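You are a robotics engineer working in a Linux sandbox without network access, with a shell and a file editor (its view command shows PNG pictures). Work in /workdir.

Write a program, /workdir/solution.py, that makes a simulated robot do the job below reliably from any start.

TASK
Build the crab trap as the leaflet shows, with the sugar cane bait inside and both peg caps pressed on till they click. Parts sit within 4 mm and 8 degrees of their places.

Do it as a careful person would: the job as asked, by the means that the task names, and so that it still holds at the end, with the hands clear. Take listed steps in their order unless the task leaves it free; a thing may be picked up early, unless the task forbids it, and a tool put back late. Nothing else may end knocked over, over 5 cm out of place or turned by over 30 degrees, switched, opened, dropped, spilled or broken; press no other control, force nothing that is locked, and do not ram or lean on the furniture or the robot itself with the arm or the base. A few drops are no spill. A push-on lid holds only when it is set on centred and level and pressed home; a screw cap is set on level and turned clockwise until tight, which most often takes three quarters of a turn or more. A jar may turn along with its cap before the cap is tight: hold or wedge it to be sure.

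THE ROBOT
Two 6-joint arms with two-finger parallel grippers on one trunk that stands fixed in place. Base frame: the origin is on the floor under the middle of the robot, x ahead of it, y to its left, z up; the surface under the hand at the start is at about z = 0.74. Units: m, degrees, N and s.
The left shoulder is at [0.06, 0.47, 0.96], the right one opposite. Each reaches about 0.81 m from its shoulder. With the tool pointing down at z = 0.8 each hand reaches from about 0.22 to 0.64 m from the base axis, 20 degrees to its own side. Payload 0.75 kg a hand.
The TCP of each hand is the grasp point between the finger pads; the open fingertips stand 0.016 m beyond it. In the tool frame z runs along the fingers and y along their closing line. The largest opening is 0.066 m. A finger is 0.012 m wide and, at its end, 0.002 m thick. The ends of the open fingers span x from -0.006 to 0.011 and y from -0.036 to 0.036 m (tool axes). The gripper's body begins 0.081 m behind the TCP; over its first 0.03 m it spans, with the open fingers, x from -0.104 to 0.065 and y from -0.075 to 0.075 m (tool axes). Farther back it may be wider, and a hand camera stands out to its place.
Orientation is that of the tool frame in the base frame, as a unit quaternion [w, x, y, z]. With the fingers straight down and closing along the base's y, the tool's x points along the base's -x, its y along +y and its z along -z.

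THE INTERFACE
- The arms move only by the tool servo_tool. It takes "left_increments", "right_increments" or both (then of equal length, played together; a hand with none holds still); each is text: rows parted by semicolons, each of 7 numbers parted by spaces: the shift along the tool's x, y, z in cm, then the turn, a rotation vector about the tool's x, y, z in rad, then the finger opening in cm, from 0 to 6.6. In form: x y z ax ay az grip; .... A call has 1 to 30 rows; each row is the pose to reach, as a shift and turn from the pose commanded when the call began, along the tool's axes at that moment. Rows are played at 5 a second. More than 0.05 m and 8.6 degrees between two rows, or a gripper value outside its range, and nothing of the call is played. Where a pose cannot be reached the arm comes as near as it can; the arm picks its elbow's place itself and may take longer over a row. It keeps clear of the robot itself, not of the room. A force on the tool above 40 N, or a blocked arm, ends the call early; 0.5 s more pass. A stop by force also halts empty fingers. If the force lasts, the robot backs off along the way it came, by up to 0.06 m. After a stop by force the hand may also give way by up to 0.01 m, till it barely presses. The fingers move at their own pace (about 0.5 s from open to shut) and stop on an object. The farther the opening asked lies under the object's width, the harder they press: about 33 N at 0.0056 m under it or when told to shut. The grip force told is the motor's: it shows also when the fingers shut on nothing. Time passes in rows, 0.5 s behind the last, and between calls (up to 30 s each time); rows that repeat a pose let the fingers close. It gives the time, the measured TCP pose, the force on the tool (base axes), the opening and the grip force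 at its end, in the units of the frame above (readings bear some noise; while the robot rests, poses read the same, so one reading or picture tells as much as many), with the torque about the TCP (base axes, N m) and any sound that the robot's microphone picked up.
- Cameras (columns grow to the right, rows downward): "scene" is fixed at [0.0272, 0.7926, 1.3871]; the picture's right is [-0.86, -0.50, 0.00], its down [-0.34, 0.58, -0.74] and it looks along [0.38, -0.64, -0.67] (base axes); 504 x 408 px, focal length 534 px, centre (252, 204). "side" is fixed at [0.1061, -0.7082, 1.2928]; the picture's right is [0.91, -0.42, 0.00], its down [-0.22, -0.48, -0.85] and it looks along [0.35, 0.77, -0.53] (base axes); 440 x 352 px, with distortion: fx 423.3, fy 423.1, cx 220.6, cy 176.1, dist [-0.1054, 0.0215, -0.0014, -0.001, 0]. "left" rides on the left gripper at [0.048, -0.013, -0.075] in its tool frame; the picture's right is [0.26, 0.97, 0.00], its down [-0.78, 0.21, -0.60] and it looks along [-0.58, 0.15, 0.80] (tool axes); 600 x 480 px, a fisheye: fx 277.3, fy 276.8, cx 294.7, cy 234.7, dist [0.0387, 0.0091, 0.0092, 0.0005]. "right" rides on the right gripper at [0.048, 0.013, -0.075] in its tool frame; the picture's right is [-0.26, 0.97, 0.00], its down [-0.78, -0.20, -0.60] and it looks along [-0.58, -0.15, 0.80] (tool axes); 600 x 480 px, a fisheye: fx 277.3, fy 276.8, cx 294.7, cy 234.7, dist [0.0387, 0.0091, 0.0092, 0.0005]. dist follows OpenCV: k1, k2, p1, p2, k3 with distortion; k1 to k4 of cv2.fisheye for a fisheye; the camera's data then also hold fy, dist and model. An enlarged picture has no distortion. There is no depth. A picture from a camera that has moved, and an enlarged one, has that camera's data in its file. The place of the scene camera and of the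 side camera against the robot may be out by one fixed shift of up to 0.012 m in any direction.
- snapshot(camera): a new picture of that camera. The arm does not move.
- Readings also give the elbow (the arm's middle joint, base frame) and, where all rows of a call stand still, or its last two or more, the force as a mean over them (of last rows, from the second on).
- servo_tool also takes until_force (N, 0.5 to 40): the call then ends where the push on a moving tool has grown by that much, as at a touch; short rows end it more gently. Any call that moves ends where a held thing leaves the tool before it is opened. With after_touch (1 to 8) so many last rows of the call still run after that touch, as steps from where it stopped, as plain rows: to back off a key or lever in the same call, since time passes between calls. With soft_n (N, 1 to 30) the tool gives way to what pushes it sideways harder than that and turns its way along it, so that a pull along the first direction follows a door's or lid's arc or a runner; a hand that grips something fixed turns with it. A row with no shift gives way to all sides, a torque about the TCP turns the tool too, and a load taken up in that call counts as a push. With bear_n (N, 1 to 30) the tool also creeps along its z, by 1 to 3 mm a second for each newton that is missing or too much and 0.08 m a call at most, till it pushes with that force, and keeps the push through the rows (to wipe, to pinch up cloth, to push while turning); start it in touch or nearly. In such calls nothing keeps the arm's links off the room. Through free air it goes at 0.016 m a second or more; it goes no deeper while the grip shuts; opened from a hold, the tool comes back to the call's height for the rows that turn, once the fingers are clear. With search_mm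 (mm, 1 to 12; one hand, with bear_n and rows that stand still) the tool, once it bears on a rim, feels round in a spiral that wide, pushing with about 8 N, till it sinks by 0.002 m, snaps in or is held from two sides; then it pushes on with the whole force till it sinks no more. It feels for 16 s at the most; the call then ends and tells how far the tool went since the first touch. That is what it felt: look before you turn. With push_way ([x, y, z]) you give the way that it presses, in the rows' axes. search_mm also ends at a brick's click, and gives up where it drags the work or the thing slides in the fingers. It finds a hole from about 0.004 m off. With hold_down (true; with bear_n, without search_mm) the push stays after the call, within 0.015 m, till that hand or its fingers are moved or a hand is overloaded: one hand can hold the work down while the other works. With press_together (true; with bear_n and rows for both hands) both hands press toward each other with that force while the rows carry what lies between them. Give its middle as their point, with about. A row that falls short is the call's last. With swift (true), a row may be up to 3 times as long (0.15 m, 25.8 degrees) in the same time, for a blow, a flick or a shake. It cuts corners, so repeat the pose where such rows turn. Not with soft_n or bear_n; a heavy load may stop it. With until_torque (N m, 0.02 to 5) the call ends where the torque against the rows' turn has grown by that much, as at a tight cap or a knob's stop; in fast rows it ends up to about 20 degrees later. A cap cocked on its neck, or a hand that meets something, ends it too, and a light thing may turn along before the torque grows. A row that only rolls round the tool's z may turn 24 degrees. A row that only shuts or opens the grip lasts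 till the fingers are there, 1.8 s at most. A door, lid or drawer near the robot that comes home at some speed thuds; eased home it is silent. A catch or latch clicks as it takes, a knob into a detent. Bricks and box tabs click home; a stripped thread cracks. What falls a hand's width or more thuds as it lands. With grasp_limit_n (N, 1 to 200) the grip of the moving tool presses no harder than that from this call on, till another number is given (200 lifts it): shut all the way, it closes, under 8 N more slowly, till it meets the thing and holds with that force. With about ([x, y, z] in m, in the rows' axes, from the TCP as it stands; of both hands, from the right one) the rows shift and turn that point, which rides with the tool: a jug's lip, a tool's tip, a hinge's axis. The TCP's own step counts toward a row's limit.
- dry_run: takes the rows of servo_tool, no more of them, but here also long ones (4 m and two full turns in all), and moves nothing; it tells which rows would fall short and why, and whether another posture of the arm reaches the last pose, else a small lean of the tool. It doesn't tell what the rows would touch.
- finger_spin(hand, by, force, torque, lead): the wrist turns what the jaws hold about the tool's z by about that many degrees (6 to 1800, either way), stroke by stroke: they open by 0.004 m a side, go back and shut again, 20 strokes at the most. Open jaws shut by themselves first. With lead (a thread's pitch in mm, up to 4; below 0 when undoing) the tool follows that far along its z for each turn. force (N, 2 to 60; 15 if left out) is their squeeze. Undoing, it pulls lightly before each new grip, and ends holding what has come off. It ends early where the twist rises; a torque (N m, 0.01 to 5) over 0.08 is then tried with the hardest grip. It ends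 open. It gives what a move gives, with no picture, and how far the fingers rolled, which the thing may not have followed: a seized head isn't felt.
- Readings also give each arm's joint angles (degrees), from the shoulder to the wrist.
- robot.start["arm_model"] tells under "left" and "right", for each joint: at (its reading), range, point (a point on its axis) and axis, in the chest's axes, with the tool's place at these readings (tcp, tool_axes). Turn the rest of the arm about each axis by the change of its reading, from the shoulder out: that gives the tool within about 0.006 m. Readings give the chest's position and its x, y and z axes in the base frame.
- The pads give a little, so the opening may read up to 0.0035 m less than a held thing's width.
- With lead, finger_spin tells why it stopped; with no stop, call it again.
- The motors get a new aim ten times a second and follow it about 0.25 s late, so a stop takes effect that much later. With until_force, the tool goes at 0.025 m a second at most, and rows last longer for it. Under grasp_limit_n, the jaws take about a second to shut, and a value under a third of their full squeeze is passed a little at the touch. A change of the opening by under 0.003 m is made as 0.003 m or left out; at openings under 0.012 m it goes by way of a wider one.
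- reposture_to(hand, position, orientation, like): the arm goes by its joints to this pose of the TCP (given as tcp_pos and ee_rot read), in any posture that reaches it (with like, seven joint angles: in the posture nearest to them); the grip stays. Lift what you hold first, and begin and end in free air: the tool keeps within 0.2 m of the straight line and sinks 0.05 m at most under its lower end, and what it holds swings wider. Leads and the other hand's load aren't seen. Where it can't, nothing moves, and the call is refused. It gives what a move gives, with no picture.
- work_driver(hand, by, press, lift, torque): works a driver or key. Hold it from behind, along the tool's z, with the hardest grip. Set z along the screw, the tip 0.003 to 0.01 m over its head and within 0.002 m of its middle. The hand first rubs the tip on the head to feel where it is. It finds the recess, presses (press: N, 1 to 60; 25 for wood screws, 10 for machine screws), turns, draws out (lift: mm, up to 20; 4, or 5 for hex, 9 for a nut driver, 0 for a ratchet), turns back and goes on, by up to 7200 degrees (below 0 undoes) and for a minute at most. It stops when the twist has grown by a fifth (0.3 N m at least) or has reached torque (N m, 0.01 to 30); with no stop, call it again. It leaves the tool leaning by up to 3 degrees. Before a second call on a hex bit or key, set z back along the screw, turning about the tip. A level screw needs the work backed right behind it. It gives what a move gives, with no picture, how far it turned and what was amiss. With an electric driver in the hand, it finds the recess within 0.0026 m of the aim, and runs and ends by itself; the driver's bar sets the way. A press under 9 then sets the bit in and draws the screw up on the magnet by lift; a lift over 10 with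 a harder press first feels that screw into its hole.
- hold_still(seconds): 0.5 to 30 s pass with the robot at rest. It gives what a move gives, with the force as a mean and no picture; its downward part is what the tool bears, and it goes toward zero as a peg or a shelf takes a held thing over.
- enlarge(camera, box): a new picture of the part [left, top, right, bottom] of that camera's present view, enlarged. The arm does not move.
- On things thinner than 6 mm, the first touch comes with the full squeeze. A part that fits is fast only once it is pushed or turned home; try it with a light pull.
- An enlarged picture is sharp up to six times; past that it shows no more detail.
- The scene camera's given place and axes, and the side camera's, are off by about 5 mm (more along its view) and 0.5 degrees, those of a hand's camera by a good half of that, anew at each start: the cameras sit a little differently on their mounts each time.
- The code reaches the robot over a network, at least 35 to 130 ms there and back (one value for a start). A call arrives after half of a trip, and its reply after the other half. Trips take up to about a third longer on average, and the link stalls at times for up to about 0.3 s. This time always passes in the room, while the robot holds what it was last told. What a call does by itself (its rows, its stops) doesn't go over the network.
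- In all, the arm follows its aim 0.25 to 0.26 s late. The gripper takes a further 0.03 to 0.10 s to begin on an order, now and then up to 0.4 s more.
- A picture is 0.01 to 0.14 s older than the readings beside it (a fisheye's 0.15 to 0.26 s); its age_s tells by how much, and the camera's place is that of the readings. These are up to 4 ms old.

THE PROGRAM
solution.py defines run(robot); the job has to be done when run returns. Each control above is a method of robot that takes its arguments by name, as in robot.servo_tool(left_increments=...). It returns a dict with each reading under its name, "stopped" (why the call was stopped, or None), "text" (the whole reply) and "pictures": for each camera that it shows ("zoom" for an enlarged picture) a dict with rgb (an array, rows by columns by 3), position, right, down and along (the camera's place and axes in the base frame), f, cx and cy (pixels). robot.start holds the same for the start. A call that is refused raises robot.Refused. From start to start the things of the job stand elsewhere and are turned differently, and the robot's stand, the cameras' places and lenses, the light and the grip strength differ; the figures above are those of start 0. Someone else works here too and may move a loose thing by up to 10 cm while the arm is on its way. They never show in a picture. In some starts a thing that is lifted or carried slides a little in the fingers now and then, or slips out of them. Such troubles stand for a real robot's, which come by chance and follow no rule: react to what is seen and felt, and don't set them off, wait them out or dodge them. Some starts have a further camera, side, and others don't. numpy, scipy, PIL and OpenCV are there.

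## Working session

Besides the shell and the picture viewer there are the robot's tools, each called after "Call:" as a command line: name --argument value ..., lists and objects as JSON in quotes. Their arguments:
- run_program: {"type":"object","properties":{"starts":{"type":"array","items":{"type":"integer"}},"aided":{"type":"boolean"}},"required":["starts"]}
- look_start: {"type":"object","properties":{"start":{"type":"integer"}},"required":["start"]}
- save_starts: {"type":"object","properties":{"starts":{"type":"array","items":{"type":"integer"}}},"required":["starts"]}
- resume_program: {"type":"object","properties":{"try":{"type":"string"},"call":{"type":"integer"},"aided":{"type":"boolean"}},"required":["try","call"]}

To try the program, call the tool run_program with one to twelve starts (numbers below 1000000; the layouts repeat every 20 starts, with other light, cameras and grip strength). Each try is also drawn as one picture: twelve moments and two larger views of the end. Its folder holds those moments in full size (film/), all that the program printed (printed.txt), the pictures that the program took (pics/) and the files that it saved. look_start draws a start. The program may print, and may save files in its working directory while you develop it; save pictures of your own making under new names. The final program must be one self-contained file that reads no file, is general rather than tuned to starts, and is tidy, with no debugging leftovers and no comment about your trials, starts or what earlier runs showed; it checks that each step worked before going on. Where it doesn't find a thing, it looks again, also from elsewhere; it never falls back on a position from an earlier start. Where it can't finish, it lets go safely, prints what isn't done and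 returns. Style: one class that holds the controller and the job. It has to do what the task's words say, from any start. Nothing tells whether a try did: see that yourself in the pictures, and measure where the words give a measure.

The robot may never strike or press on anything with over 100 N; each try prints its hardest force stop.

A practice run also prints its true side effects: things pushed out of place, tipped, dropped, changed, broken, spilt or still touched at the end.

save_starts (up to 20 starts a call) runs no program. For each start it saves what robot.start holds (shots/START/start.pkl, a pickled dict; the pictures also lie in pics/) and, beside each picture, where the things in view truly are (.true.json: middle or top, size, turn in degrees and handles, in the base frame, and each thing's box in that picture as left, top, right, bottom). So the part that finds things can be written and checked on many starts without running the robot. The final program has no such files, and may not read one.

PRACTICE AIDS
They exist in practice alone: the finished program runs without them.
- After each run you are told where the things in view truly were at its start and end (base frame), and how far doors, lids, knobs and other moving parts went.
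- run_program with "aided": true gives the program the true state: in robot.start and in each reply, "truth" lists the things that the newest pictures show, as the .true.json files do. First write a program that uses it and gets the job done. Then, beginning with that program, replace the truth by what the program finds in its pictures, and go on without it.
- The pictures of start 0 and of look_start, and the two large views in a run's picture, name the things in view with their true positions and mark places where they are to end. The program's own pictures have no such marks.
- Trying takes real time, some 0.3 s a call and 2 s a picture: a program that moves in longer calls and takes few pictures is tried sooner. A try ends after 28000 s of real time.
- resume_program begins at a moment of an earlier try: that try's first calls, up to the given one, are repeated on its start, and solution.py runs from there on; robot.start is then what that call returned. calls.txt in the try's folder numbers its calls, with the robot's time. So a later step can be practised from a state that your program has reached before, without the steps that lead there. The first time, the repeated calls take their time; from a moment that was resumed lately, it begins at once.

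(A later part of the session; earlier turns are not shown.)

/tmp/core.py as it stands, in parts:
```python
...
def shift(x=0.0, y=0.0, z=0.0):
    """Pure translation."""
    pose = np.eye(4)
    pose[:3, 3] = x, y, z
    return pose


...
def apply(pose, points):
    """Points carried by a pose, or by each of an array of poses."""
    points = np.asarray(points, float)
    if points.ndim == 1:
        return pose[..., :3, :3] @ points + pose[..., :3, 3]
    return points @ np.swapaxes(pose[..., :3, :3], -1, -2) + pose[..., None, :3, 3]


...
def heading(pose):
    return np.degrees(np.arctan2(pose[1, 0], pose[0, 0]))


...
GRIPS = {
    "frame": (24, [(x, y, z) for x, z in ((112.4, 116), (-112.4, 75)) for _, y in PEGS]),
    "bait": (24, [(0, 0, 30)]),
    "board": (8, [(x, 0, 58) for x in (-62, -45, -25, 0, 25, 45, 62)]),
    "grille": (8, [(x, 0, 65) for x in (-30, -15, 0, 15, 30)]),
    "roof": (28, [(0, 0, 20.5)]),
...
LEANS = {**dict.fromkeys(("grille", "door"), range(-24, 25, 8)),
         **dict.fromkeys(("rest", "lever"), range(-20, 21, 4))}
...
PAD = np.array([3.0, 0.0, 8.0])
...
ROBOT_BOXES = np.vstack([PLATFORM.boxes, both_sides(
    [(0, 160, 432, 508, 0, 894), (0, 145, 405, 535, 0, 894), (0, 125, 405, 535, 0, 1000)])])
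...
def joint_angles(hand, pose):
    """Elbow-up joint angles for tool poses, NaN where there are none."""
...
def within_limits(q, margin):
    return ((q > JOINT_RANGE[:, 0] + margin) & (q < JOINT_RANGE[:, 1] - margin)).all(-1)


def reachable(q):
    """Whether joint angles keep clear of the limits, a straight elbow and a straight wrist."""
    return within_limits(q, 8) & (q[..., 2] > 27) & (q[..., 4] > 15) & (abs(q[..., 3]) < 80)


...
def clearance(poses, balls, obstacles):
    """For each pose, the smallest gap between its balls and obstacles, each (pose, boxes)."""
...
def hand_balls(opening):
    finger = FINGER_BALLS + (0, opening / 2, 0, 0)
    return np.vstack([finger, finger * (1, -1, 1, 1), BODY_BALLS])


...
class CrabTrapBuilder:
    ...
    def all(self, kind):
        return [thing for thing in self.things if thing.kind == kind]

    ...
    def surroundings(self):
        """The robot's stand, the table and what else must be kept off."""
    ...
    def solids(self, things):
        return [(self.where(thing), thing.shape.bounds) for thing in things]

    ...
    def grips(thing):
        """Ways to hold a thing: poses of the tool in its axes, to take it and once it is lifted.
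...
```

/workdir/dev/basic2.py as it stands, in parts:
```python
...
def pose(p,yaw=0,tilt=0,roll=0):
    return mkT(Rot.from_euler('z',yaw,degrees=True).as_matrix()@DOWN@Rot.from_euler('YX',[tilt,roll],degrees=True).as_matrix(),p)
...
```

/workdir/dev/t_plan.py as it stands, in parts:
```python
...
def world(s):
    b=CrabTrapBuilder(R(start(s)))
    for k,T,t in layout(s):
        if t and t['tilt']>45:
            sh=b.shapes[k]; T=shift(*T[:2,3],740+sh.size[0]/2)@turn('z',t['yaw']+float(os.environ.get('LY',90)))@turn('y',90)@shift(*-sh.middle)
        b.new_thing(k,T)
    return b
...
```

```bash
cd /workdir && cat src/d_find.py; cat dev/harness.py dev/m7.py
```

```text
    # ---- Finding ----

    def heights(self, things):
        """A map of the bench in the tray's axes: how high a part would stand at each place.

        Where there is no standing, off the bench or on another part, it is very high.
        """
        tray, corner = self.all("tray")[0].pose, BENCH[::2]
        heights = np.zeros((np.diff(BENCH)[::-2] / MAP_CELL).astype(int), np.float32)
        blocks = [(tray, box, 999) for box in NEIGHBOURS] + [(shift(), PLATFORM.boxes[0], 999)]
        blocks += [(self.where(thing), box, box[5] if thing.kind in STANDS else 999)
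                   for thing in things for box in thing.shape.bounds]
        for pose, box, height in sorted(blocks, key=lambda block: block[2]):
            cells = (apply(inverse(tray) @ pose, corners(box))[:, :2] - corner) / MAP_CELL
            cv2.fillConvexPoly(heights, cv2.convexHull(np.round(cells).astype(np.int32)), height)
        heights[[0, -1]] = heights[:, [0, -1]] = 999
        return heights

    def on_map(self, values, points):
        """A map's values under these points."""
        local = apply(inverse(self.all("tray")[0].pose), points)
        return pixel_values(values, (local[..., :2] - BENCH[::2]) / MAP_CELL)

    @staticmethod
    def stances(thing):
        """The ways that a thing can stand or lie on a spot."""
        spins = range(0, 360, 5)
        if thing.kind in STANDS:
            spins = range(-120, -59, 5)
        elif thing.kind in SMALL:
            spins = (0,) if thing.kind in ROUND else range(0, 180, 15)
        found = list(turn("z", spins))
        if thing.kind in SMALL:
            found += list(turn("z", range(0, 360, 15)) @ thing.shape.lying)
        return np.array(found)

    def places(self, view, thing):
        """Poses in which a thing could be, where the picture shows its colour."""
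        kind, shape = thing.kind, thing.shape
        holders = self.all("rack" if kind in PLATES else "tray")
        if kind in PLATES or kind == "stick":
            slots = itertools.product(range(-80, 81, 4), RACK_SLOTS) if kind in PLATES else [(0, 0)]
            poses = level(holders[0].pose, TABLE) @ np.array([shift(*slot) for slot in slots])
        else:
            step = 4.0 if min(shape.size[:2]) < 30 else 8.0
            spots = np.mgrid[180:700:step, -600:700:step, TABLE:TABLE + 1].reshape(3, -1).T
            pixels = self.pixels(view, spots + (0, 0, 45 if kind == "rack" else 12))
            colours = pixel_values(view.paints, pixels)[:, np.unique(shape.coats)]
            spots, stances = spots[colours.max(1) > 0.5], self.stances(thing)
            poses = np.tile(stances, (len(spots), 1, 1))
            poses[:, :3, 3] += np.repeat(spots, len(stances), axis=0)
        return poses

    def grounded(self, thing, poses):
        """Those poses that are clear of other parts, raised onto the stand under them."""
        if thing.kind == "tray":
            return poses
        reach = np.maximum(thing.shape.size / 2 - 7, 0) * (thing.kind != "stick")
        foot = thing.shape.middle + np.linspace((-1, 0, 0), (1, 0, 0), 25) * reach
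        heights = self.heights(other for other in self.things
                               if other is not thing and not other.parent)
        heights[:int(OVERHANG / MAP_CELL) + 3] = 999
        under = self.on_map(heights, apply(poses, foot)).max(1)
        poses[:, 2, 3] += under
        return poses[under < (19 if thing.kind == "lever" else 11)]

    def colouring(self, view, shape, poses, count):
        """How well a shape's colours show inside it, and not round it, at each pose."""
        local = (inverse(self.where(view.arm.camera)) @ poses).astype(np.float32)
        inside, outside = (project(view, apply(local, points[:count]))
                           for points in (shape.inner, shape.outer))
        return (pixel_values(view.paints, inside, shape.coats[:count]).mean(1)
                - 0.5 * pixel_values(view.paints, outside, shape.paint).mean(1))

    def likely_places(self, view, thing, within):
        """The few poses whose colours match best, no two of them alike."""
        shape, poses = thing.shape, self.places(view, thing)
        if within:
            away = apply(poses, shape.middle) - apply(self.where(thing), shape.middle)
            poses = poses[length(away[:, :2]) < within]
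        near = length(poses[:, :3, 3] - self.where(view.arm.camera)[:3, 3]) < 560
        poses = self.grounded(thing, poses[near])
        for count, keep in ((12, 4000), (70, 600)):
            score = self.colouring(view, shape, poses, count)
            poses = poses[np.argsort(-score)[:min(keep, (score > 0.15).sum())]]
        marks = apply(poses, corners(np.c_[-shape.size, shape.size] / 2) + shape.middle)
        left, found = np.ones(len(poses), bool), []
        while left.any() and len(found) < 8:
            found.append(left.argmax())
            left &= length(marks - marks[found[-1]]).max(1) > 10 + 0.06 * length(shape.size)
        return [*poses[found], *poses[~lies(poses)][:2]]

    def whole(self, thing, fit):
        """Whether enough of a thing is in sight to tell how it stands."""
        return fit.shown > (0.55 if len(self.group(thing)) < 3 else 0.25) * len(thing.shape.inner)

    def merit(self, view, thing, fit):
        return fit.edges + 0.3 * self.colouring(view, thing.shape, fit.pose[None], 70)[0]

    def other_stances(self, view, thing, place):
        """Poses that could be mistaken for this one."""
        middle = apply(place, thing.shape.middle)
        if thing.kind in ("frame", "roof", "lever"):
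            return [shift(*middle) @ turn("z", 180) @ shift(*-middle) @ place]
        sight = middle - self.where(view.arm.camera)[:3, 3]
        if thing.kind not in SMALL or length(sight) > 330:
            return []
        poses = self.stances(thing)[::2]
        rise = TABLE + apply(poses, thing.shape.middle)[:, 2] - middle[2]
        poses[:, :3, 3] += (middle + np.outer(rise, sight / sight[2])) * (1, 1, 0) + (0, 0, TABLE)
        return self.grounded(thing, poses)

    def spot(self, view, thing, within=None):
        """The best fit of a thing in the picture, anywhere or near its last place, or None.

        From afar a small part is rather taken to stand than to lie. A fit that is not quite
        good enough is a hint where to look more closely, and counts for more when seen again.
        """
        fits = []

        def weigh(poses, spin_doubt):
            for pose in poses:
                link = self.sensitivity(view.arm.camera, pose[:3, 3])
                prior = link @ self.covariance @ link.T + self.spread((3, 3, 0, 0, 0, spin_doubt))
                fit = self.fit(view, self.group(thing), pose, prior)
                if fit and self.convincing(fit) and self.whole(thing, fit):
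                    fit.merit = self.merit(view, thing, fit) - lies(pose) * 2 / fit.count
                    spin = turn("z", np.degrees(difference(fit.pose, pose)[5]))
                    fit.place = shift(*fit.pose[:2, 3]) @ spin @ shift(*-pose[:2, 3]) @ pose
                    fits.append(fit)
            fits.sort(key=lambda fit: -fit.merit)

        weigh(self.likely_places(view, thing, within), 4)
        if not fits:
            return None
        weigh(self.other_stances(view, thing, fits[0].place), 8)
        self.note("spot", view, thing, fits)
        middle = apply(fits[0].place, thing.shape.middle)
        again = any(length(middle - point) < 15 for point in self.inspected)
        margin = fits[0].merit + 0.07 * again - 0.7 - 0.85 / np.sqrt(fits[0].count)
        if margin > 0:
            self.hints.pop(thing.kind, None)
            return fits[0]
        if margin > -0.18 and not within:
            self.hints[thing.kind] = middle
        return None

    def adopt(self, view, thing, found):
        """Forgets where a thing was and takes it to be where it was spotted."""
        spins = turn("z", ALIKE[thing.kind])
        if lies(found.place):
            spins = np.array([shift(), thing.shape.reversed if thing.kind == "bait" else shift()])
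        spin = spins[((found.place @ spins) * thing.pose)[:, :3, :3].sum((1, 2)).argmax()]
        self.attach(thing, None, found.place @ spin, (50, 50, 0.05, 0.02, 0.02, 15))
        link = self.link(view, thing)
        prior = link @ self.covariance @ link.T
        fit = self.fit(view, self.group(thing), thing.pose, prior, found.pose @ spin)
        if fit:
            self.learn(link, fit)

    def review(self, view, thing):
        """Spots a loose thing afresh, and tells whether that gave a better pose for it."""
        link = self.link(view, thing)
        kept = self.fit(view, self.group(thing), thing.pose, link @ self.covariance @ link.T)
        if kept is None or not self.whole(thing, kept):
            return False
        sound = self.convincing(kept)
        found = self.spot(view, thing, 35 if sound else 130)
        if not found or sound and found.merit < self.merit(view, thing, kept) + 0.025:
            return False
        self.note("review", thing.kind, difference(found.place, thing.pose), found.merit)
        self.adopt(view, thing, found)
        return True

    def shows_hole(self, view, thing):
        """Whether the picture shows a hole in what is taken to be a round part's top."""
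        pose, top = self.where(thing), thing.shape.size[2]
        sight = unit(self.where(view.arm.camera)[:3, 3] - apply(pose, (0, 0, top)))
        points = np.vstack([circle(0, 0, radius, top, 12)[0] for radius in (1.2, 7.5)])
        pixels = self.pixels(view, apply(pose, points))
        if sight @ pose[:3, 2] < 0.5 or not pixel_values(view.clear, pixels).all():
            return False
        middle, ring = np.median(pixel_values(view.image, pixels).sum(1).reshape(2, -1), axis=1)
        self.note("hole", middle, ring)
        return middle < 0.65 * ring

    def missing(self):
        """The kinds of the things that are yet to be found."""
        return [kind for i, kind in enumerate(KIT) if KIT[:i].count(kind) >= len(self.all(kind))]

    def discover(self, view):
        """Seeks in a picture all that is missing."""
        for kind in self.missing():
            if kind != "tray" and not self.all("rack" if kind in PLATES else "tray"):
                continue
            shape = self.shapes["stocked rack" if kind == "rack" else kind]
            found = self.spot(view, Node(kind=kind, shape=shape))
            if found:
                thing = self.new_thing(kind, found.place)
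                thing.shape = shape
                self.adopt(view, thing, found)
                thing.shape = self.shapes[kind]

    def look(self, arm, *sought):
        """Takes a picture and refines every thing in it; tells of the sought ones what it found."""
        return self.study(self.view(arm), sought)

    def study(self, view, sought=(), afresh=()):
        """Tracks all things, and spots afresh those that are amiss and those asked for."""
        trap, found = self.trap(), {}
        if len(trap) > 1:
            found[trap[0]] = self.track(view, trap, trap[0] in sought)
        for thing in sorted(self.things, key=lambda thing: -length(thing.shape.size)):
            found.setdefault(thing, self.track(view, [thing], thing in sought and thing not in found))
        for thing, seen in found.items():
            loose = not thing.parent and thing.kind not in STANDS
            if loose and (seen is False or thing in afresh) and self.review(view, thing):
                found[thing] = True
        self.note("look", view)
        return [found[thing] for thing in sought]

    def vantage(self, arms, point, distance, tilt, spin, limbs=()):
        """The arm and pose to see a point from about this distance and direction, if any."""
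        table = np.array(list(itertools.product(
            range(-30, 21, 10), range(-60, 61, 15), (1.2, 1.0, 0.85, 0.7))))
        poses = turn("z", spin + table[:, 1]) @ turn("y", -tilt - table[:, 0]) @ DOWN
        sight = CAMERA + np.outer(distance * table[:, 2], (-0.15, 0, 0.99))
        poses[:, :3, 3] = point - np.einsum("nij,nj->ni", poses[:, :3, :3], sight)
        blind = hidden(PLATFORM, apply(poses, CAMERA), np.array([point[0] - 18, point[1], TABLE]))
        costs = (((table - (0, 0, 1)) / (10, 25, 0.15)) ** 2).sum(1) + 50 * blind + np.array([
            self.strain(arm, poses, 0) + 15 * bool(arm.held) + self.crowding(
                self.room(arm, poses, self.balls(arm), [*self.obstacles(arm.held), *limbs]) - 25)
            for arm in arms])
        which, best = np.unravel_index(costs.argmin(), costs.shape)
        return [(arms[which], poses[best])] if np.isfinite(costs.min()) else []

    def lookout(self, point, distance, tilt, spin=0):
        """Yields a picture of a point from about this distance and direction, if within reach."""
        for arm, pose in self.vantage(self.arms, point, distance, tilt, spin):
            with contextlib.suppress(Trouble):
                self.make_way(arm)
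                self.travel(arm, pose, None if arm.held else 66)
            yield self.view(arm)

    def tour(self, lost=None):
        """Pictures of the bench from one place after another, first of where a thing was."""
        self.hints, self.inspected = {}, []
        if lost:
            point = apply(self.where(lost), lost.shape.middle)
            for distance, tilt in ((330, 8), (400, 25)):
                yield from self.lookout((*point[:2], TABLE), distance, tilt)
        for number, (x, y, distance, tilt) in enumerate(LOOKOUTS):
            while self.hints and (lost or number > 2):
                kind, point = self.hints.popitem()
                if sum(length(point - other) < 30 for other in self.inspected) < 2:
                    self.inspected.append(point)
                    yield from self.lookout(point, 220 + 0.6 * length(self.shapes[kind].size),
                                            *self.random.uniform((0, -40), (20, 40)))
            tray = self.all("tray")[0].pose if self.all("tray") else FIRST_GLANCE
            yield from self.lookout(apply(tray, (x, y, 0)), distance, tilt)

    def survey(self):
        """Looks along the bench until every part is found, then closely at the frame."""
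        for _ in range(2):
            for number, view in enumerate(self.tour()):
                known = list(self.things)
                for thing, seen in zip(known, self.study(view, known, known)):
                    if seen is False and thing.kind in SMALL:
                        self.things.remove(thing)
                self.discover(view)
                self.note("survey", view)
                if number >= 2 and not self.missing():
                    return self.seek(self.all("frame")[0])
        raise Trouble("not found: " + ", ".join(self.missing()))

    def seek(self, thing):
        """Looks for a thing that was not where it was thought to be."""
        for view in self.tour(thing):
            if self.study(view, [thing], [thing])[0] and thing.kind not in SMALL:
                return
            found = self.spot(view, thing)
            if found:
                return self.adopt(view, thing, found)
        raise Trouble(f"the {thing.kind} is nowhere to be seen", thing)



# ======== development harness ========
import pickle, time, traceback
np.set_printoptions(suppress=True, linewidth=200, precision=2)
KIND={'trap frame':'frame','trap roof':'roof','lever rest':'rest','trap lever':'lever','trigger stick':'stick','drop door':'door','wire grille':'grille','side board':'board','peg cap':'cap','sugar cane bait':'bait'}
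DEG=np.array([1,1,1,57.3,57.3,57.3])
def tpose(t):
    k=KIND[t['name']]; return shift(t['centre'][0]*1000,t['centre'][1]*1000,t['foot_top_z'][0]*1000)@turn('z',t['yaw']+(90 if k in('door','grille') else 0))
def V(a,n=1): return '['+' '.join('%g'%(round(float(x),n)+0.) for x in np.ravel(a))+']'
class Spy:
    def __init__(s,r): s.r=r; s.start=r.start; s.n=0; s.Refused=r.Refused; s.log=[]; s.truth=r.start.get('truth'); s.seen={}; s.keep()
    def keep(s):
        for u in s.truth or []: s.seen[u['name'],tuple(np.round(u['centre'],2))]=u
    def __getattr__(s,name):
        def call(**kw):
            s.n+=1; out=getattr(s.r,name)(**kw)
            s.log.append((name,kw,{k:({c:{a:b for a,b in p.items() if a!='rgb'} for c,p in v.items()} if k=='pictures' else v) for k,v in out.items()}))
            if 'truth' in out and name=='snapshot': s.truth=out['truth']; s.keep()
            if out.get('heard') or out.get('stopped'): print('[%d] !'%s.n,name,out.get('heard') or '',out.get('stopped') or '',flush=True)
            return out
        return call
class Dev(CrabTrapBuilder):
    out=[]; verbose=False; dumps=[]
    def say(s,*a): print('[%d]'%s.robot.n,*a,flush=True)
    def true_of(s,t):
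        c=apply(s.where(t),t.shape.middle); L=[u for u in s.robot.truth or [] if KIND.get(u['name'])==t.kind]
        if L: u=min(L,key=lambda u:length(np.array(u['centre'])*1000-c)); return np.array(u['centre'])*1000-c,u
    def note(s,tag,*a):
        if tag in('fit','wider'):
            v,g,f=a; t=g[0]; name=('trap' if len(g)>1 else t.kind)
            if f and tag=='wider': s.out.append('(w %d %.2f/%.0f)'%(f.count,f.edges,f.surprise))
            elif f and (t.kind in('frame','fingers') or t in (v.arm.held,s.other(v.arm).held) or not s.convincing(f) or f.edges<.68 and t in s.sought): s.out.append('%s %d %.2f/%.1f/%.0f%s'%(name,f.count,f.edges,f.colour,f.surprise,'' if s.convincing(f) else '!!'))
            if f: s.fits.append((s.robot.n,tag,name,t is v.arm.held,f.count,f.edges,f.colour,f.surprise))
        elif tag=='look':
            v=a[0]; extra=''
            if v.arm.held or s.other(v.arm).held:
                t=v.arm.held or s.other(v.arm).held; extra='| slid '+V(difference(shift(*-PAD)@t.pose@inverse(s.hold0)@shift(*PAD),shift())[[0,2,4]]*(1,1,57.3))
                e=s.true_of(t); fe=s.true_of(s.all('frame')[0])
                if e and fe: extra+=' err '+V(s.all('frame')[0].pose[:3,:3].T@(e[0]-fe[0]))
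            s.say('LOOK',v.arm.hand[0],' '.join(s.out),extra); s.out.clear()
            im=cv2.resize(np.clip(v.image*1.2,0,255).astype(np.uint8)[:450,:,::-1],None,fx=1.5,fy=1.5,interpolation=cv2.INTER_CUBIC)
            for t in s.things:
                for u in project(v,apply(inverse(s.where(v.arm.camera)),s.outline(v,[t],s.where(t))[0])): cv2.circle(im,tuple((((u+.5)*1.5-.5)*16).astype(int)),10,(0,255,0) if t is v.arm.held else (255,255,0),-1,cv2.LINE_AA,4)
            cv2.imwrite('look_%04d.jpg'%s.robot.n,im)
            s.dumps.append(dict(n=s.robot.n,hand=v.arm.hand,cam=s.where(v.arm.camera),tool=s.where(v.arm.tool),width=v.arm.width,things=[(t.kind,s.where(t),t is v.arm.held) for t in s.things],truth=s.robot.truth))
        elif tag=='travel':
            if a[2]>10: s.freeze('travel',goal=s.lastgoal,hand=a[0].hand)
            if a[2]>4: s.say('  travel',a[0].hand,'try',a[1],'lack %.1f'%a[2],V(a[3]))
        elif tag=='spot':
            v,t,fits=a; s.out.append('<%s %s>'%(t.kind,' '.join('%.2f/%d%s'%(f.merit,f.count,'L'*int(f.pose[2,2]<.5)) for f in fits[:2]))) if fits else None
        elif tag=='survey':
            s.note('look',a[0]); s.say('SURVEY missing',s.missing())
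            if not s.missing(): s.report()
        elif tag=='dragged':
            arm,goal,hold,first=a; fr=s.all('frame')[0]; e=s.true_of(fr)
            s.say('  dragged',V(fr.pose[:2,3],0),'%.0f'%heading(fr.pose),'astray %.0f'%s.astray(fr.pose,goal),'twist %.1f'%heading(hold@inverse(first)),V(hold[:2,3]-first[:2,3]),'F',V(s.reply[arm.hand+'_force'],0))
        elif tag=='way':
            w=a[0]; s.say('WAY',w.thing.kind,w.arm.hand,'%.0f'%w.cost,'grip',V(w.grip[:3,3],0),V(w.grip[:3,2],2))
        elif tag=='trouble': s.say('TROUBLE',a[0]); s.freeze('trouble')
        elif tag=='rub':
            w,g,h,sw=a; s.say('  rub %.1f'%h,V(sw),'at',V(s.offset(w,g)-(0,0,g.rim)),'F',V(s.reply[w.arm.hand+'_force'],0))
        elif tag=='off':
            w=a[0]; s.say('  off',V(difference(inverse(s.where(w.base))@s.where(w.thing),w.seat)*DEG))
        elif tag=='placed':
            w=a[0]; e=s.true_of(w.thing); fe=s.true_of(s.all('frame')[0])
            s.say('PLACED',w.thing.kind,a[1],V(difference(w.thing.pose,w.seat)*DEG),'err '+V(e[0]-fe[0]) if e and fe else '','%.0fs'%s.reply['time'])
        elif tag=='press':
            w,f,b,dq=a; s.say('  press',f,'bend',V(b),'moved',V(dq),'F',V(s.reply[w.arm.hand+'_force'],0),V(s.offset(w,GATES['cap'][0])))
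        elif tag=='final':
            s.say('FINAL',*['%s%s'%(p.kind,V(difference(p.pose,p.seat)*DEG)) for p in a[0] if abs(difference(p.pose,p.seat)*DEG).max()>2])
        elif tag=='took': s.say('took',V(a[0]*DEG))
        else: s.say(tag.upper(),*[V(x) if isinstance(x,np.ndarray) else '%.2f'%x if isinstance(x,float) else x for x in a])
    def free_way(s,arm,goal,balls):
        s.lastgoal=goal; return super().free_way(arm,goal,balls)
    def freeze(s,tag,**kw):
        import sys,types
        m=sys.modules.setdefault('core',types.ModuleType('core')); m.Node=Node; Node.__module__='core'
        pickle.dump(({k:v for k,v in vars(s).items() if k not in('robot','reply')},kw),open('%s_%04d.pkl'%(tag,s.robot.n),'wb'))
    def prepare(s,steps):
        s.freeze('step',steps=list(steps)); return super().prepare(steps)
    fits=[]; sought=()
    def study(s,v,sought=(),afresh=()):
        s.sought=sought; return super().study(v,sought,afresh)
    def report(s):
        out=[]
        for t in s.things:
            c=apply(s.where(t),t.shape.middle); L=[u for u in s.robot.seen.values() if KIND.get(u['name'])==t.kind]
            if L:
                u=min(L,key=lambda u:length(np.array(u['centre'])*1000-c)); e=np.array(u['centre'])*1000-c
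                dy=0 if t.kind in ROUND else (heading(tpose(u))-heading(t.pose)+180)%360-180
                if t.kind in PLATES+('rest',): dy=(dy+90)%180-90
                if length(e)>9 or abs(dy)>6 or (u['tilt']>45)!=(t.pose[2,2]<.5): out.append('%s %s %.0f tilt %d/%.0f'%(t.kind,V(e,0),dy,u['tilt'],np.degrees(np.arccos(t.pose[2,2]))))
        s.say('FOUND',' | '.join(out) or 'all near truth')
    def attach(s,t,parent,pose,*a):
        if parent is not None and any(parent is m.tool for m in s.arms): s.hold0=pose.copy()
        super().attach(t,parent,pose,*a)
    def from_truth(s):
        st=s.robot.start
        for t in st['truth']:
            if t['name'] in KIND: s.doubt(s.new_thing(KIND[t['name']],tpose(t)),(3,3,.05,.02,.02,2))
        p=s.all('stick')[0].pose[:2,3]
        for k,d in(('tray',(0,0)),('rack',(120,-512))): s.doubt(s.new_thing(k,shift(*(p+d),740)@turn('z',-90)),(3,3,.05,.02,.02,1))
        for a in s.arms:
            v=s.view(a,st['pictures'][a.hand]); s.calibrate_mount(v); s.study(v)
def run(robot):
    b=Dev(Spy(robot)); t0=time.process_time()
    try: main(b)
    except Exception: traceback.print_exc(file=__import__('sys').stdout)
    print('CPU %.0f'%(time.process_time()-t0))
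    pickle.dump(b.robot.log,open('calls.pkl','wb')); pickle.dump(b.dumps,open('looks.pkl','wb')); pickle.dump(b.fits,open('fits.pkl','wb')); print('\n'*2500)
def main(b):
    b.build()
```

```bash
cd /workdir && cat src/c_vision.py
```

```text
class Trouble(Exception):
    """Something did not go as it should; lost is a thing that has to be sought for that."""

    def __init__(self, message, lost=None):
        super().__init__(message)
        self.lost = lost


class Node(SimpleNamespace):
    """A pose in the tree of what is known; it equals only itself."""

    __eq__, __ne__, __hash__ = object.__eq__, object.__ne__, object.__hash__


class CrabTrapBuilder:
    """Sees the parts, moves the arms and builds the trap."""

    # Uncertainties, as three shifts and three turns.
    JOINT_DOUBT = (0.6, 0.8, 0.8, 1.8, 1.8, 3.0)
    SAG_DOUBT = (0.7, 0.7, 0.7, 0.15, 0.15, 0.15)
    MOUNT_DOUBT = (3.0, 3.0, 3.5, 0.3, 0.3, 0.3)
    SHAPE_DOUBT = (0.12, 0.12, 0.12, 0.06, 0.06, 0.06)
    TRAP_DOUBT = (0.8, 0.8, 0.8, 0.3, 0.3, 0.4)

    def __init__(self, robot):
        self.robot = robot
        self.random = np.random.default_rng(0)
        self.shapes = {kind: build_shape(**shape) for kind, shape in SHAPES.items()}
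        self.covariance = np.zeros((0, 0))
        self.nodes, self.things, self.heard, self.slid = [], [], "", False
        self.hints, self.inspected = {}, []
        self.arms = [self.new_arm(hand) for hand in HANDS]
        self.read(robot.start)

    # ---- What is known: a tree of poses with one covariance ----

    def new_node(self, parent, pose, **fields):
        first = len(self.covariance)
        self.covariance = np.pad(self.covariance, (0, 6))
        node = Node(slot=slice(first, first + 6), parent=parent, pose=pose, **fields)
        self.nodes.append(node)
        return node

    def new_arm(self, hand):
        start = self.robot.start
        read, picture = self.read_pose(start, hand), start["pictures"][hand]
        camera = shift(*picture["position"] * 1000)
        camera[:3, :3] = Rotation.from_matrix(
            np.c_[picture["right"], picture["down"], picture["along"]]).as_matrix()
        arm = self.new_node(None, read, hand=hand, offsets=np.zeros(6), command=read,
                            anchored=False, q=joint_angles(hand, read), opening=66.0, held=None,
                            span=0.0, slide=np.zeros(6), cast=np.ones(3, np.float32), setbacks=[])
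        arm.tool = self.new_node(arm, shift(), shape=self.shapes["hand"])
        arm.camera = self.new_node(arm.tool, inverse(read) @ camera)
        self.covariance[arm.slot, arm.slot] = np.diag(np.radians(self.JOINT_DOUBT) ** 2)
        self.doubt(arm.tool, self.SAG_DOUBT)
        self.doubt(arm.camera, self.MOUNT_DOUBT)
        return arm

    def new_thing(self, kind, pose):
        thing = self.new_node(None, pose, kind=kind, shape=self.shapes[kind], fitted=False,
                              relays=0)
        self.things.append(thing)
        return thing

    def other(self, arm):
        return self.arms[arm is self.arms[0]]

    def all(self, kind):
        return [thing for thing in self.things if thing.kind == kind]

    def group(self, thing):
        """A thing and the parts that ride on it."""
        return [thing] + [part for part in self.things if part.parent is thing]

    def trap(self):
        return [part for frame in self.all("frame") for part in self.group(frame)]

    @staticmethod
    def read_pose(reply, hand):
        pose = shift(*np.array(reply[hand + "_tcp_pos"]) * 1000)
        pose[:3, :3] = Rotation.from_quat(np.roll(reply[hand + "_ee_rot"], -1)).as_matrix()
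        return pose

    def read(self, reply):
        """Takes in a reply's readings. An arm's sag is forgotten as its posture changes."""
        self.reply = reply
        self.heard += str(reply.get("heard") or "")
        for arm in self.arms:
            q = joint_angles(arm.hand, self.read_pose(reply, arm.hand))
            if np.isnan(q).any():
                side = -1 if arm.hand == "left" else 1
                q = np.delete(reply[arm.hand + "_joint angles"], 2) * (side, 1, 1, side, 1, side)
            keep = np.exp(-length(q - arm.q) / 60)
            self.doubt(arm.tool, np.sqrt(1 - keep ** 2) * np.array(self.SAG_DOUBT), keep)
            arm.tool.pose = twisted(shift(), keep * difference(arm.tool.pose, shift()))
            arm.q, arm.pose = q, tool_pose(arm.hand, q + arm.offsets)
            arm.width = reply[arm.hand + "_width"] * 1000

    def where(self, node):
        return shift() if node is None else self.where(node.parent) @ node.pose

    @staticmethod
    def spread(sigma, lever=(0, 0, 0)):
        """Covariance of a twist whose turns are about a point at -lever from its origin."""
        root = np.diag(np.r_[sigma[:3], np.radians(sigma[3:])])
        root[:3, 3:] = np.cross(root[3:, 3:], lever).T
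        return root @ root.T

    def doubt(self, node, sigma, keep=1.0, pivot=None):
        """Makes a pose less certain, in its parent's axes; keep scales what was known."""
        self.covariance[node.slot] *= keep
        self.covariance[:, node.slot] *= keep
        lever = np.zeros(3) if pivot is None else node.pose[:3, 3] - pivot
        self.covariance[node.slot, node.slot] += self.spread(sigma, lever)

    def attach(self, thing, parent, pose, sigma, pivot=None):
        thing.parent, thing.pose = parent, pose
        self.doubt(thing, sigma, 0.0, pivot)

    def sensitivity(self, node, point):
        """How a point that rides on a node shifts and turns with each unknown."""
        result = np.zeros((6, len(self.covariance)))
        while node is not None:
            if hasattr(node, "offsets"):
                result[:, node.slot] = jacobian(node.hand, node.q + node.offsets, point)
            else:
                axes = self.where(node.parent)[:3, :3].T
                result[:, node.slot] = np.block([
                    [axes, 0 * axes], [np.cross(axes, point - self.where(node)[:3, 3]), axes]]).T
            node = node.parent
        return result

    def learn(self, link, fit):
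        """Kalman update by a fit; link tells how the fitted pose depends on the unknowns."""
        gain = self.covariance @ link.T
        change = gain @ fit.pull
        self.covariance -= gain @ fit.weight @ gain.T
        self.covariance = (self.covariance + self.covariance.T) / 2
        for node in self.nodes:
            if hasattr(node, "offsets"):
                node.offsets += np.degrees(change[node.slot])
                node.pose = tool_pose(node.hand, node.q + node.offsets)
            else:
                node.pose = twisted(node.pose, change[node.slot])

    # ---- Seeing ----

    def view(self, arm, picture=None):
        """A picture of the hand's camera, evenly exposed, with the fingers masked."""
        picture = picture or self.robot.snapshot(camera=arm.hand)["pictures"][arm.hand]
        view = SimpleNamespace(
            arm=arm, edges={}, lens=np.r_[picture["dist"][::-1], 1],
            focal=np.array([picture["f"], picture["fy"]]),
            centre=np.array([picture["cx"], picture["cy"]]) - 0.5)
        image = cv2.GaussianBlur(picture["rgb"].astype(np.float32), (0, 0), 0.7) / arm.cast
        view.clear = self.clear_pixels(view, image.shape[:2])
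        view.image = image * float(np.clip(95 / np.median(image[view.clear]), 0.8, 2.0))
        view.paints = paint_map(view)
        return view

    def clear_pixels(self, view, size):
        """The pixels that show the room, not the fingers or the lens's dark rim."""
        rows, columns = np.indices(size)
        mask = (np.hypot(columns - view.centre[0], rows - view.centre[1]) > 315) | (rows > 440)
        mask = np.pad(mask[1:-1, 1:-1], 1, constant_values=True).astype(np.uint8)
        for piece, side in itertools.product(FINGER_PIECES, (1, -1)):
            points = apply(inverse(view.arm.camera.pose),
                           np.add(piece, (0, view.arm.width / 2, 0)) * (1, side, 1))
            ahead = points[points[:, 2] >= 1]
            cuts = [ahead + (point - ahead) * (ahead[:, 2:] - 1) / (ahead[:, 2:] - point[2])
                    for point in points[points[:, 2] < 1]]
            points = np.vstack([ahead] + cuts)
            order = cv2.convexHull(np.float32(points[:, :2] / points[:, 2:]), returnPoints=False)
            hull = unit(points[order.ravel()])
            rim = np.linspace(hull, np.roll(hull, -1, 0), 8, axis=1).reshape(-1, 3)
            cv2.fillPoly(mask, [np.round(project(view, rim)).astype(np.int32)], 1)
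        return cv2.dilate(mask, np.ones((7, 7), np.uint8)) == 0

    def pixels(self, view, points):
        return project(view, apply(inverse(self.where(view.arm.camera)), points))

    def in_sight(self, view, thing, points, moved):
        """Indices of a thing's points that nothing else hides; moved holds poses on trial."""
        camera = self.where(view.arm.camera)
        seen = np.flatnonzero(pixel_values(view.clear, self.pixels(view, points))
                              & ~hidden(PLATFORM, points, camera[:3, 3]))
        for other in self.things + [self.other(view.arm).tool]:
            if other is not thing and len(seen):
                back = inverse(moved[other] if other in moved else self.where(other))
                local, eye = apply(back, points[seen]), apply(back, camera[:3, 3])
                aside = length(np.cross(unit(local - eye), other.shape.middle - eye))
                if aside.min() < length(other.shape.size) / 2:
                    seen = seen[~hidden(other.shape, local, eye)]
        return seen

    def outline(self, view, group, pose):
        """Visible edge points, about three pixels apart, and their directions.

        The group is a thing at this pose followed by the parts that ride on it.
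        """
        if group[0].kind == "fingers":
            return apply(pose, group[0].edges[:, :3]), group[0].edges[:, 3:] @ pose[:3, :3].T
        moved = {group[0]: pose, **{part: pose @ part.pose for part in group[1:]}}
        found = []
        for part, place in moved.items():
            eye = apply(inverse(place), self.where(view.arm.camera)[:3, 3])
            edges = silhouette(part.shape, eye)
            sight = edges[:, :3] - eye
            across = length(np.cross(unit(sight), edges[:, 3:6]))
            spacing = 2 * view.focal[0] * across / length(sight)
            edges = edges[np.arange(len(edges)) * 0.618034 % 1 < spacing / 3]
            edges = edges[~hidden(part.shape, edges[:, :3], eye)]
            points = apply(place, rounded(edges, part.shape.bevel, eye))
            seen = self.in_sight(view, part, points, moved)
            found.append(np.c_[points, edges[:, 3:6] @ place[:3, :3].T][seen])
        return np.split(np.vstack(found), 2, axis=1)

    def painted_points(self, view, group, pose):
        """Points of a thing at which its colours should show, and these colours."""
        if group[0].kind == "fingers":
            return np.zeros((0, 3)), np.zeros(0, int)
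        inner = apply(pose, group[0].shape.inner)
        seen = self.in_sight(view, group[0], inner, {part: pose @ part.pose for part in group[1:]})
        return inner[seen], group[0].shape.coats[seen]

    def linearise(self, view, points, directions, origin):
        """Pixels and normals of edge points, and how a twist moves them along the normals."""
        back = inverse(self.where(view.arm.camera))
        local = apply(back, points)
        pixels = project(view, local)
        slopes = np.stack([project(view, local + 0.01 * axis) - pixels
                           for axis in back[:3, :3].T], axis=1) / 0.01
        normals = unit(np.einsum("nij,ni->nj", slopes, directions))[:, ::-1] * (-1, 1)
        push = np.einsum("nij,nj->ni", slopes, normals)
        return pixels, normals, np.c_[push, np.cross(points - origin, push)]

    def search(self, view, group, pose, prior):
        """The pose within the prior whose edges and colour best match the picture."""
        points, directions = self.outline(view, group, pose)
        if len(points) < 10:
            return pose
        some = self.random.permutation(len(points))[:110]
        points, origin = points[some], pose[:3, 3]
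        _, normals, slopes = self.linearise(view, points, directions[some], origin)
        values, vectors = np.linalg.eigh(prior)
        root = vectors * np.sqrt(np.maximum(values, 0))
        motion = (slopes @ root).T @ (slopes @ root) / len(points)
        reach = np.sqrt(np.trace(motion))
        if reach < 1.3:
            return pose
        bins = np.round(np.arctan2(normals[:, 1], normals[:, 0]) / np.pi * 8).astype(int) % 8
        inner, coats = (values[:40] for values in self.painted_points(view, group, pose))
        points = np.vstack([points, inner])
        back = inverse(self.where(view.arm.camera))
        blurs = [blur for blur in (5.0, 2.5) if reach > 1.6 * blur] + [1.2, 1.2]
        samples = 1.3 * self.random.standard_normal((int(min(2000, 200 * reach)), 6))
        for blur in blurs:
            twists = samples @ root.T
            turns = back[:3, :3] @ Rotation.from_rotvec(twists[:, 3:]).as_matrix()
            local = ((points - origin) @ np.swapaxes(turns, 1, 2)
                     + apply(back, origin + twists[:, :3])[:, None])
            pixels = project(view, local.astype(np.float32))
            score = pixel_values(edge_map(view, blur), pixels[:, :len(bins)], bins).mean(1)
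            score = score * np.sqrt(blur)
            if len(inner):
                score += 0.25 * pixel_values(view.paints, pixels[:, len(bins):], coats).mean(1)
            best = samples[np.argsort(0.002 * (samples ** 2).sum(1) - score)[:25]]
            jitter = np.linalg.cholesky(inverse(2 * np.eye(6) + 3 * motion / blur ** 2))
            samples = np.vstack([best, np.repeat(best, 20, 0)
                                 + self.random.standard_normal((500, 6)) @ jitter.T])
        return twisted(pose, root @ best[0])

    def fit(self, view, group, start, prior, guess=None):
        """Fits a group's edges to the picture; None where too little of it is in sight."""
        prior = prior + self.spread(self.TRAP_DOUBT if len(group) > 1 else self.SHAPE_DOUBT)
        pose = self.search(view, group, start, prior) if guess is None else guess
        for widths in ((2.0, 1.4), (1.0, 0.8, 0.8)):
            points, directions = self.outline(view, group, pose)
            if len(points) < 10:
                return None
            points, directions = apply(inverse(pose), points), directions @ pose[:3, :3]
            for width in widths:
                pixels, normals, slopes = self.linearise(
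                    view, apply(pose, points), directions @ pose[:3, :3].T, pose[:3, 3])
                offsets, support = edge_offsets(view, pixels, normals, width)
                weighted = slopes.T * support * 0.5 / width ** 2
                information = weighted @ slopes
                blend = inverse(np.eye(6) + information @ prior)
                pull = blend @ weighted @ (offsets + slopes @ difference(pose, start))
                pose = twisted(start, prior @ pull)
        inner, coats = self.painted_points(view, group, pose)
        colours = pixel_values(view.paints, self.pixels(view, inner), coats)
        return SimpleNamespace(
            pose=pose, pull=pull, weight=blend @ information, surprise=pull @ prior @ pull,
            count=len(points), edges=support.mean(), shown=len(inner),
            colour=colours.mean() if len(inner) > 3 else 1.0)

    def link(self, view, thing):
        """How the thing's pose against the camera depends on the unknowns."""
        origin = self.where(thing)[:3, 3]
        return self.sensitivity(thing, origin) - self.sensitivity(view.arm.camera, origin)

    def slack(self, thing):
        """Covariance of a shift that a thing may have made unnoticed."""
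        if thing.fitted:
            return self.spread((1, 1, 1.5, 1, 2.5, 1))
        if thing.parent:
            return self.spread((5, 0.1, 8, 0.3, 7, 0.3), thing.pose[:3, 3] - PAD)
        return self.spread((6, 6, 0, 0, 0, 4))

    def track(self, view, group, thorough=False):
        """Refines a group's pose by a picture: True, False where it isn't there, None if unseen."""
        thing = group[0]
        link, pose = self.link(view, thing), self.where(thing)
        prior = link @ self.covariance @ link.T
        fit = self.fit(view, group, pose, prior)
        self.note("fit", view, group, fit)
        if fit is None:
            return None
        if thorough and (fit.edges < 0.68 or fit.surprise > 15):
            own = link[:, thing.slot]
            wider = self.fit(view, group, pose, prior + own @ self.slack(thing) @ own.T)
            self.note("wider", view, group, wider)
            needed = max(0.55, fit.edges + self.convincing(fit) * (0.02 + 0.9 / np.sqrt(fit.count)))
            if wider and self.convincing(wider) and wider.edges > needed:
                self.covariance[thing.slot, thing.slot] += self.slack(thing)
                fit = wider
        if self.convincing(fit):
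            self.learn(link, fit)
            return True
        return False if fit.count > 20 or fit.shown > 0.7 * len(thing.shape.inner) else None

    @staticmethod
    def convincing(fit):
        return fit.edges > 0.5 and fit.colour > 0.1 and fit.surprise < 40

    def calibrate_mount(self, view):
        """Finds the camera's place on the hand and its colour cast by the grey fingers."""
        arm = view.arm
        first, last = FINGER_EDGES[:, :3], FINGER_EDGES[:, 3:]
        points = np.linspace(first, last, 16)[1:-1].reshape(-1, 3) + (0, arm.width / 2, 0)
        edges = np.c_[points, np.tile(unit(last - first), (14, 1))]
        fingers = SimpleNamespace(kind="fingers", edges=np.vstack([edges, edges * (1, -1, 1, 1, -1, 1)]))
        bare = SimpleNamespace(**{**vars(view), "edges": {}, "clear": np.ones_like(view.clear)})
        tool = self.where(arm.tool)
        link = self.sensitivity(arm.tool, tool[:3, 3]) - self.sensitivity(arm.camera, tool[:3, 3])
        fit = self.fit(bare, [fingers], tool, link @ self.covariance @ link.T)
        self.note("fit", view, [fingers], fit)
        if self.convincing(fit):
            self.learn(link, fit)
        grey = view.image[5:400, 90:-90][~self.clear_pixels(view, view.clear.shape)[5:400, 90:-90]]
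        grey = grey[grey.sum(1) < np.percentile(grey.sum(1), 60)] + 1
        arm.cast = np.clip(np.median(grey / grey[:, 1:2], axis=0), 0.7, 1.4) ** 0.6

    def note(self, *what):
        pass
```

```bash
cd /workdir && cat > /tmp/t.py <<'E'
import sys; sys.path.insert(0,'/workdir/dev')
from t_plan import *
core.GRIPS['lever']=(12,[(x,0,z) for x in (-64,-5,8,25,50,75,92) for z in (11,)])
core.LEANS['lever']=range(-32,33,4)
for s in (3,):
    b=world(s); t=b.all('lever')[0]; g=b.grips(t); print(s,t.pose[:3,3],heading(t.pose))
    for o in b.things: print('   ',o.kind,o.pose[:3,3].round(),round(heading(o.pose)))
    arm=b.arms[0]
    tools=t.pose@g.taking; q=joint_angles('left',tools); q2=joint_angles('left',shift(z=28)@tools)
    ok=within_limits(q,3)&within_limits(q2,3)
    balls=hand_balls(31)
    r1=clearance(tools,balls,b.surroundings()); r2=clearance(tools,balls,b.solids(x for x in b.things if x is not t)); r3=clearance(tools,balls,[(shift(),ROBOT_BOXES)])-7; r4=clearance(tools,balls,b.solids([t]))+3
    m=np.minimum.reduce([r1,r2,r3,r4]); m[~ok]=-99
    for i in np.argsort(-m)[:40]:
        print('  ',apply(g.taking[i],PAD).round(),g.tilt[i],'lean %.0f'%np.degrees(np.arcsin(g.taking[i][1,2])),q[i].round(),reachable(q[i]),reachable(q2[i]),np.round([r1[i],r2[i],r3[i],r4[i]],1))
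E
python3 /tmp/t.py
```

```text
3 [220. 514. 740.] 86.0
    frame [377.  99. 740.] -81
    bait [275. 531. 740.] 87
    board [ 338. -185.  748.] -90
    board [ 400. -185.  748.] -90
    grille [ 462. -127.  748.] 90
    roof [440. 373. 740.] -90
    door [ 462. -243.  748.] 90
    rest [309. 278. 748.] 69
    lever [220. 514. 740.] 86
    stick [280. 327. 748.] -90
    cap [422. 540. 740.] -176
    cap [233. 173. 740.] 64
    tray [280. 327. 740.] -90
    rack [ 400. -185.  740.] -90
   [92.  0. 11.] 0.0 lean 8 [ 35.  14. 145.  11.  28. -61.] True True [ 0.6 40.4 -0.5 10.6]
   [50.  0. 11.] 0.0 lean 12 [ 24.  14. 147.  11.  30. -72.] True True [-0.5  3.   3.9 10.1]
   [50.  0. 11.] 5.0 lean 12 [ 28.  15. 145.   4.  33. -62.] True True [-0.7  6.   2.9 10. ]
   [75.  0. 11.] 5.0 lean 12 [ 25.  14. 147.  21.  29.  99.] True True [-0.7 15.   1.8 10. ]
   [92.  0. 11.] 0.0 lean 8 [ 34.  14. 146.  11.  27. 118.] True True [ 0.6 35.2 -0.7 10.6]
   [50.  0. 11.] -5.0 lean 12 [ 20.  13. 149.  20.  28. -84.] True True [-0.8  0.1  2.7 10. ]
   [50.  0. 11.] -5.0 lean 12 [ 27.  14. 146.   3.  33. 117.] True True [-0.8  0.8  3.6 10. ]
   [75.  0. 11.] -5.0 lean 12 [ 26.  14. 147.  22.  29. -79.] True True [-0.8 19.6  3.4 10. ]
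   [75.  0. 11.] 0.0 lean 8 [ 32.  13. 147.  10.  27. -64.] True True [ 0.6 26.3 -0.8 10.6]
   [75.  0. 11.] 0.0 lean 12 [ 28.  14. 145.  13.  31. 111.] True True [-0.9 19.8  4.2 10.1]
   [75.  0. 11.] -10.0 lean 12 [ 22.  14. 148.  32.  28. -92.] True True [-1.  14.8  1.5 10. ]
   [50.  0. 11.] -10.0 lean 12 [ 31.  16. 144.  -3.  36. 126.] True True [-1.   3.8  2.2 10. ]
   [75.  0. 11.] 0.0 lean 8 [ 30.  13. 148.  10.  26. 115.] True True [ 0.6 21.8 -1.  10.6]
   [92. -0. 11.] -5.0 lean 8 [ 37.  15. 143.   3.  31. 128.] True True [ 0.4 40.4 -1.  10.6]
   [50.  0. 11.] 0.0 lean 8 [ 26.  12. 150.   9.  26. -68.] True True [ 0.6  4.7 -1.1 10.6]
   [50.  0. 11.] -15.0 lean 12 [ 34.  17. 142.  -7.  39. 133.] True True [-1.1  7.   0.2 10. ]
   [75.  0. 11.] -15.0 lean 12 [  18.   14.  150.   42.   28. -106.] True True [-1.1 10.  -1.1 10. ]
   [50.  0. 11.] 10.0 lean 12 [ 32.  16. 143.  -2.  36. -53.] True True [-1.1  9.1  0.4 10. ]
   [75.  0. 11.] 0.0 lean 12 [ 30.  15. 145.  13.  31. -68.] True True [-1.2 24.4  4.6 10.1]
   [50.  0. 11.] 0.0 lean 8 [ 25.  12. 150.   9.  25. 110.] True True [ 0.6  0.7 -1.2 10.6]
   [75. -0. 11.] 10.0 lean 12 [ 21.  14. 149.  32.  28.  86.] True True [-0.9 10.1 -1.3 10. ]
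   [25.  0. 11.] 0.0 lean 8 [ 20.  11. 152.   8.  25. -73.] True True [ 0.6 -0.6 -1.3 10.6]
   [92.  0. 11.] -5.0 lean 12 [ 29.  15. 145.  22.  30. -76.] True True [-1.3 34.   3.9 10. ]
   [92.  0. 11.] 5.0 lean 12 [ 28.  15. 145.  22.  29. 103.] True True [-1.3 28.4  2.3 10. ]
   [75. -0. 11.] -5.0 lean 8 [ 34.  14. 146.   2.  30. 126.] True True [ 0.4 25.1 -1.4 10.6]
   [75.  0. 11.] -5.0 lean 12 [ 32.  15. 143.   5.  34. 121.] True True [-1.4 24.4  4.4 10. ]
   [92. -0. 11.] 10.0 lean 12 [ 25.  14. 147.  33.  28.  89.] True True [-1.5 23.1 -0.7 10. ]
   [92.  0. 11.] -10.0 lean 12 [ 26.  14. 147.  32.  28. -89.] True True [-1.5 28.8  2.  10. ]
   [92.  0. 11.] -5.0 lean 8 [ 31.  13. 147.  21.  25. -74.] True True [ 0.4 35.4 -1.6 10.6]
   [-5.  0. 11.] 0.0 lean 16 [  8.  14. 149.   6.  33.  97.] True True [-1.6 -1.4  2.1  8.5]
   [-64.   0.  11.] 0.0 lean 16 [ -6.  13. 150.  -1.  33. -91.] True True [-1.6 12.2 -1.   9.4]
   [92.  0. 11.] -15.0 lean 12 [  22.   15.  149.   43.   28. -103.] True True [-1.7 23.6 -0.5 10. ]
   [92.  0. 11.] 0.0 lean 12 [ 32.  15. 143.  13.  32. 114.] True True [-1.7 33.7  4.7 10.1]
   [50. -0. 11.] -5.0 lean 8 [ 29.  13. 149.   0.  28. 122.] True True [ 0.4  3.  -1.8 10.6]
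   [-64.  -0.  11.] 5.0 lean 16 [-12.  14. 150.   5.  33.  78.] True True [-1.8 -1.2 -1.3  9.4]
   [-64.   0.  11.] 5.0 lean 16 [ -1.  14. 150.  -8.  33. -81.] True True [-1.8 11.7 -0.4  9.4]
   [-5. -0. 11.] 5.0 lean 16 [  4.  14. 150.  13.  33.  86.] True True [-1.8  1.6  0.9  8.8]
   [50.  0. 11.] 0.0 lean 12 [ 23.  13. 148.  11.  30. 107.] True True [-0.5 -1.8  3.5 10.1]
   [-64.   0.  11.] -5.0 lean 16 [ -10.   14.  150.    6.   33. -101.] True True [-1.9 12.6 -1.9  9.4]
   [-64.   0.  11.] -5.0 lean 16 [ -2.  13. 150.  -8.  33.  99.] True True [-1.9  8.7 -1.   9.4]
```

Call:
look_start --start 3

```text
time: 0.0
left_tcp_pos: [0.271, 0.1027, 1.0787]
left_ee_rot: [-0.005, 0.002, 1.0, 0.009]
left_force: [-0.1, 0.1, -0.4]
left_ft_torque: [0.02, 0.01, 0.01]
left_width: 0.066
left_grip_force: 0.1
left_joint angles: [60.1, 14.1, 0.0, 67.8, 0.1, 99.3, 59.9]
left_elbow: [0.125, 0.357, 1.2362]
right_tcp_pos: [0.3881, -0.1509, 0.9652]
right_ee_rot: [-0.007, -0.002, 1.0, -0.006]
right_force: [-0.4, 0.5, -0.1]
right_ft_torque: [-0.04, 0.02, -0.02]
right_width: 0.066
right_grip_force: 0.0
right_joint angles: [44.2, 21.7, 0.0, 78.3, 0.0, 81.2, 43.9]
right_elbow: [0.1789, -0.3542, 1.217]
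chest position: [-0.0, 0.0, 0.9598]
chest axes: [[1.0, -0.0002, 0.0], [0.0002, 1.0, 0.0], [0.0, 0.0, 1.0]]
pictures: runs/026_start3/pics/000_scene.png, runs/026_start3/pics/000_right.png, runs/026_start3/pics/000_left.png, runs/026_start3/pics/000_side.png
```

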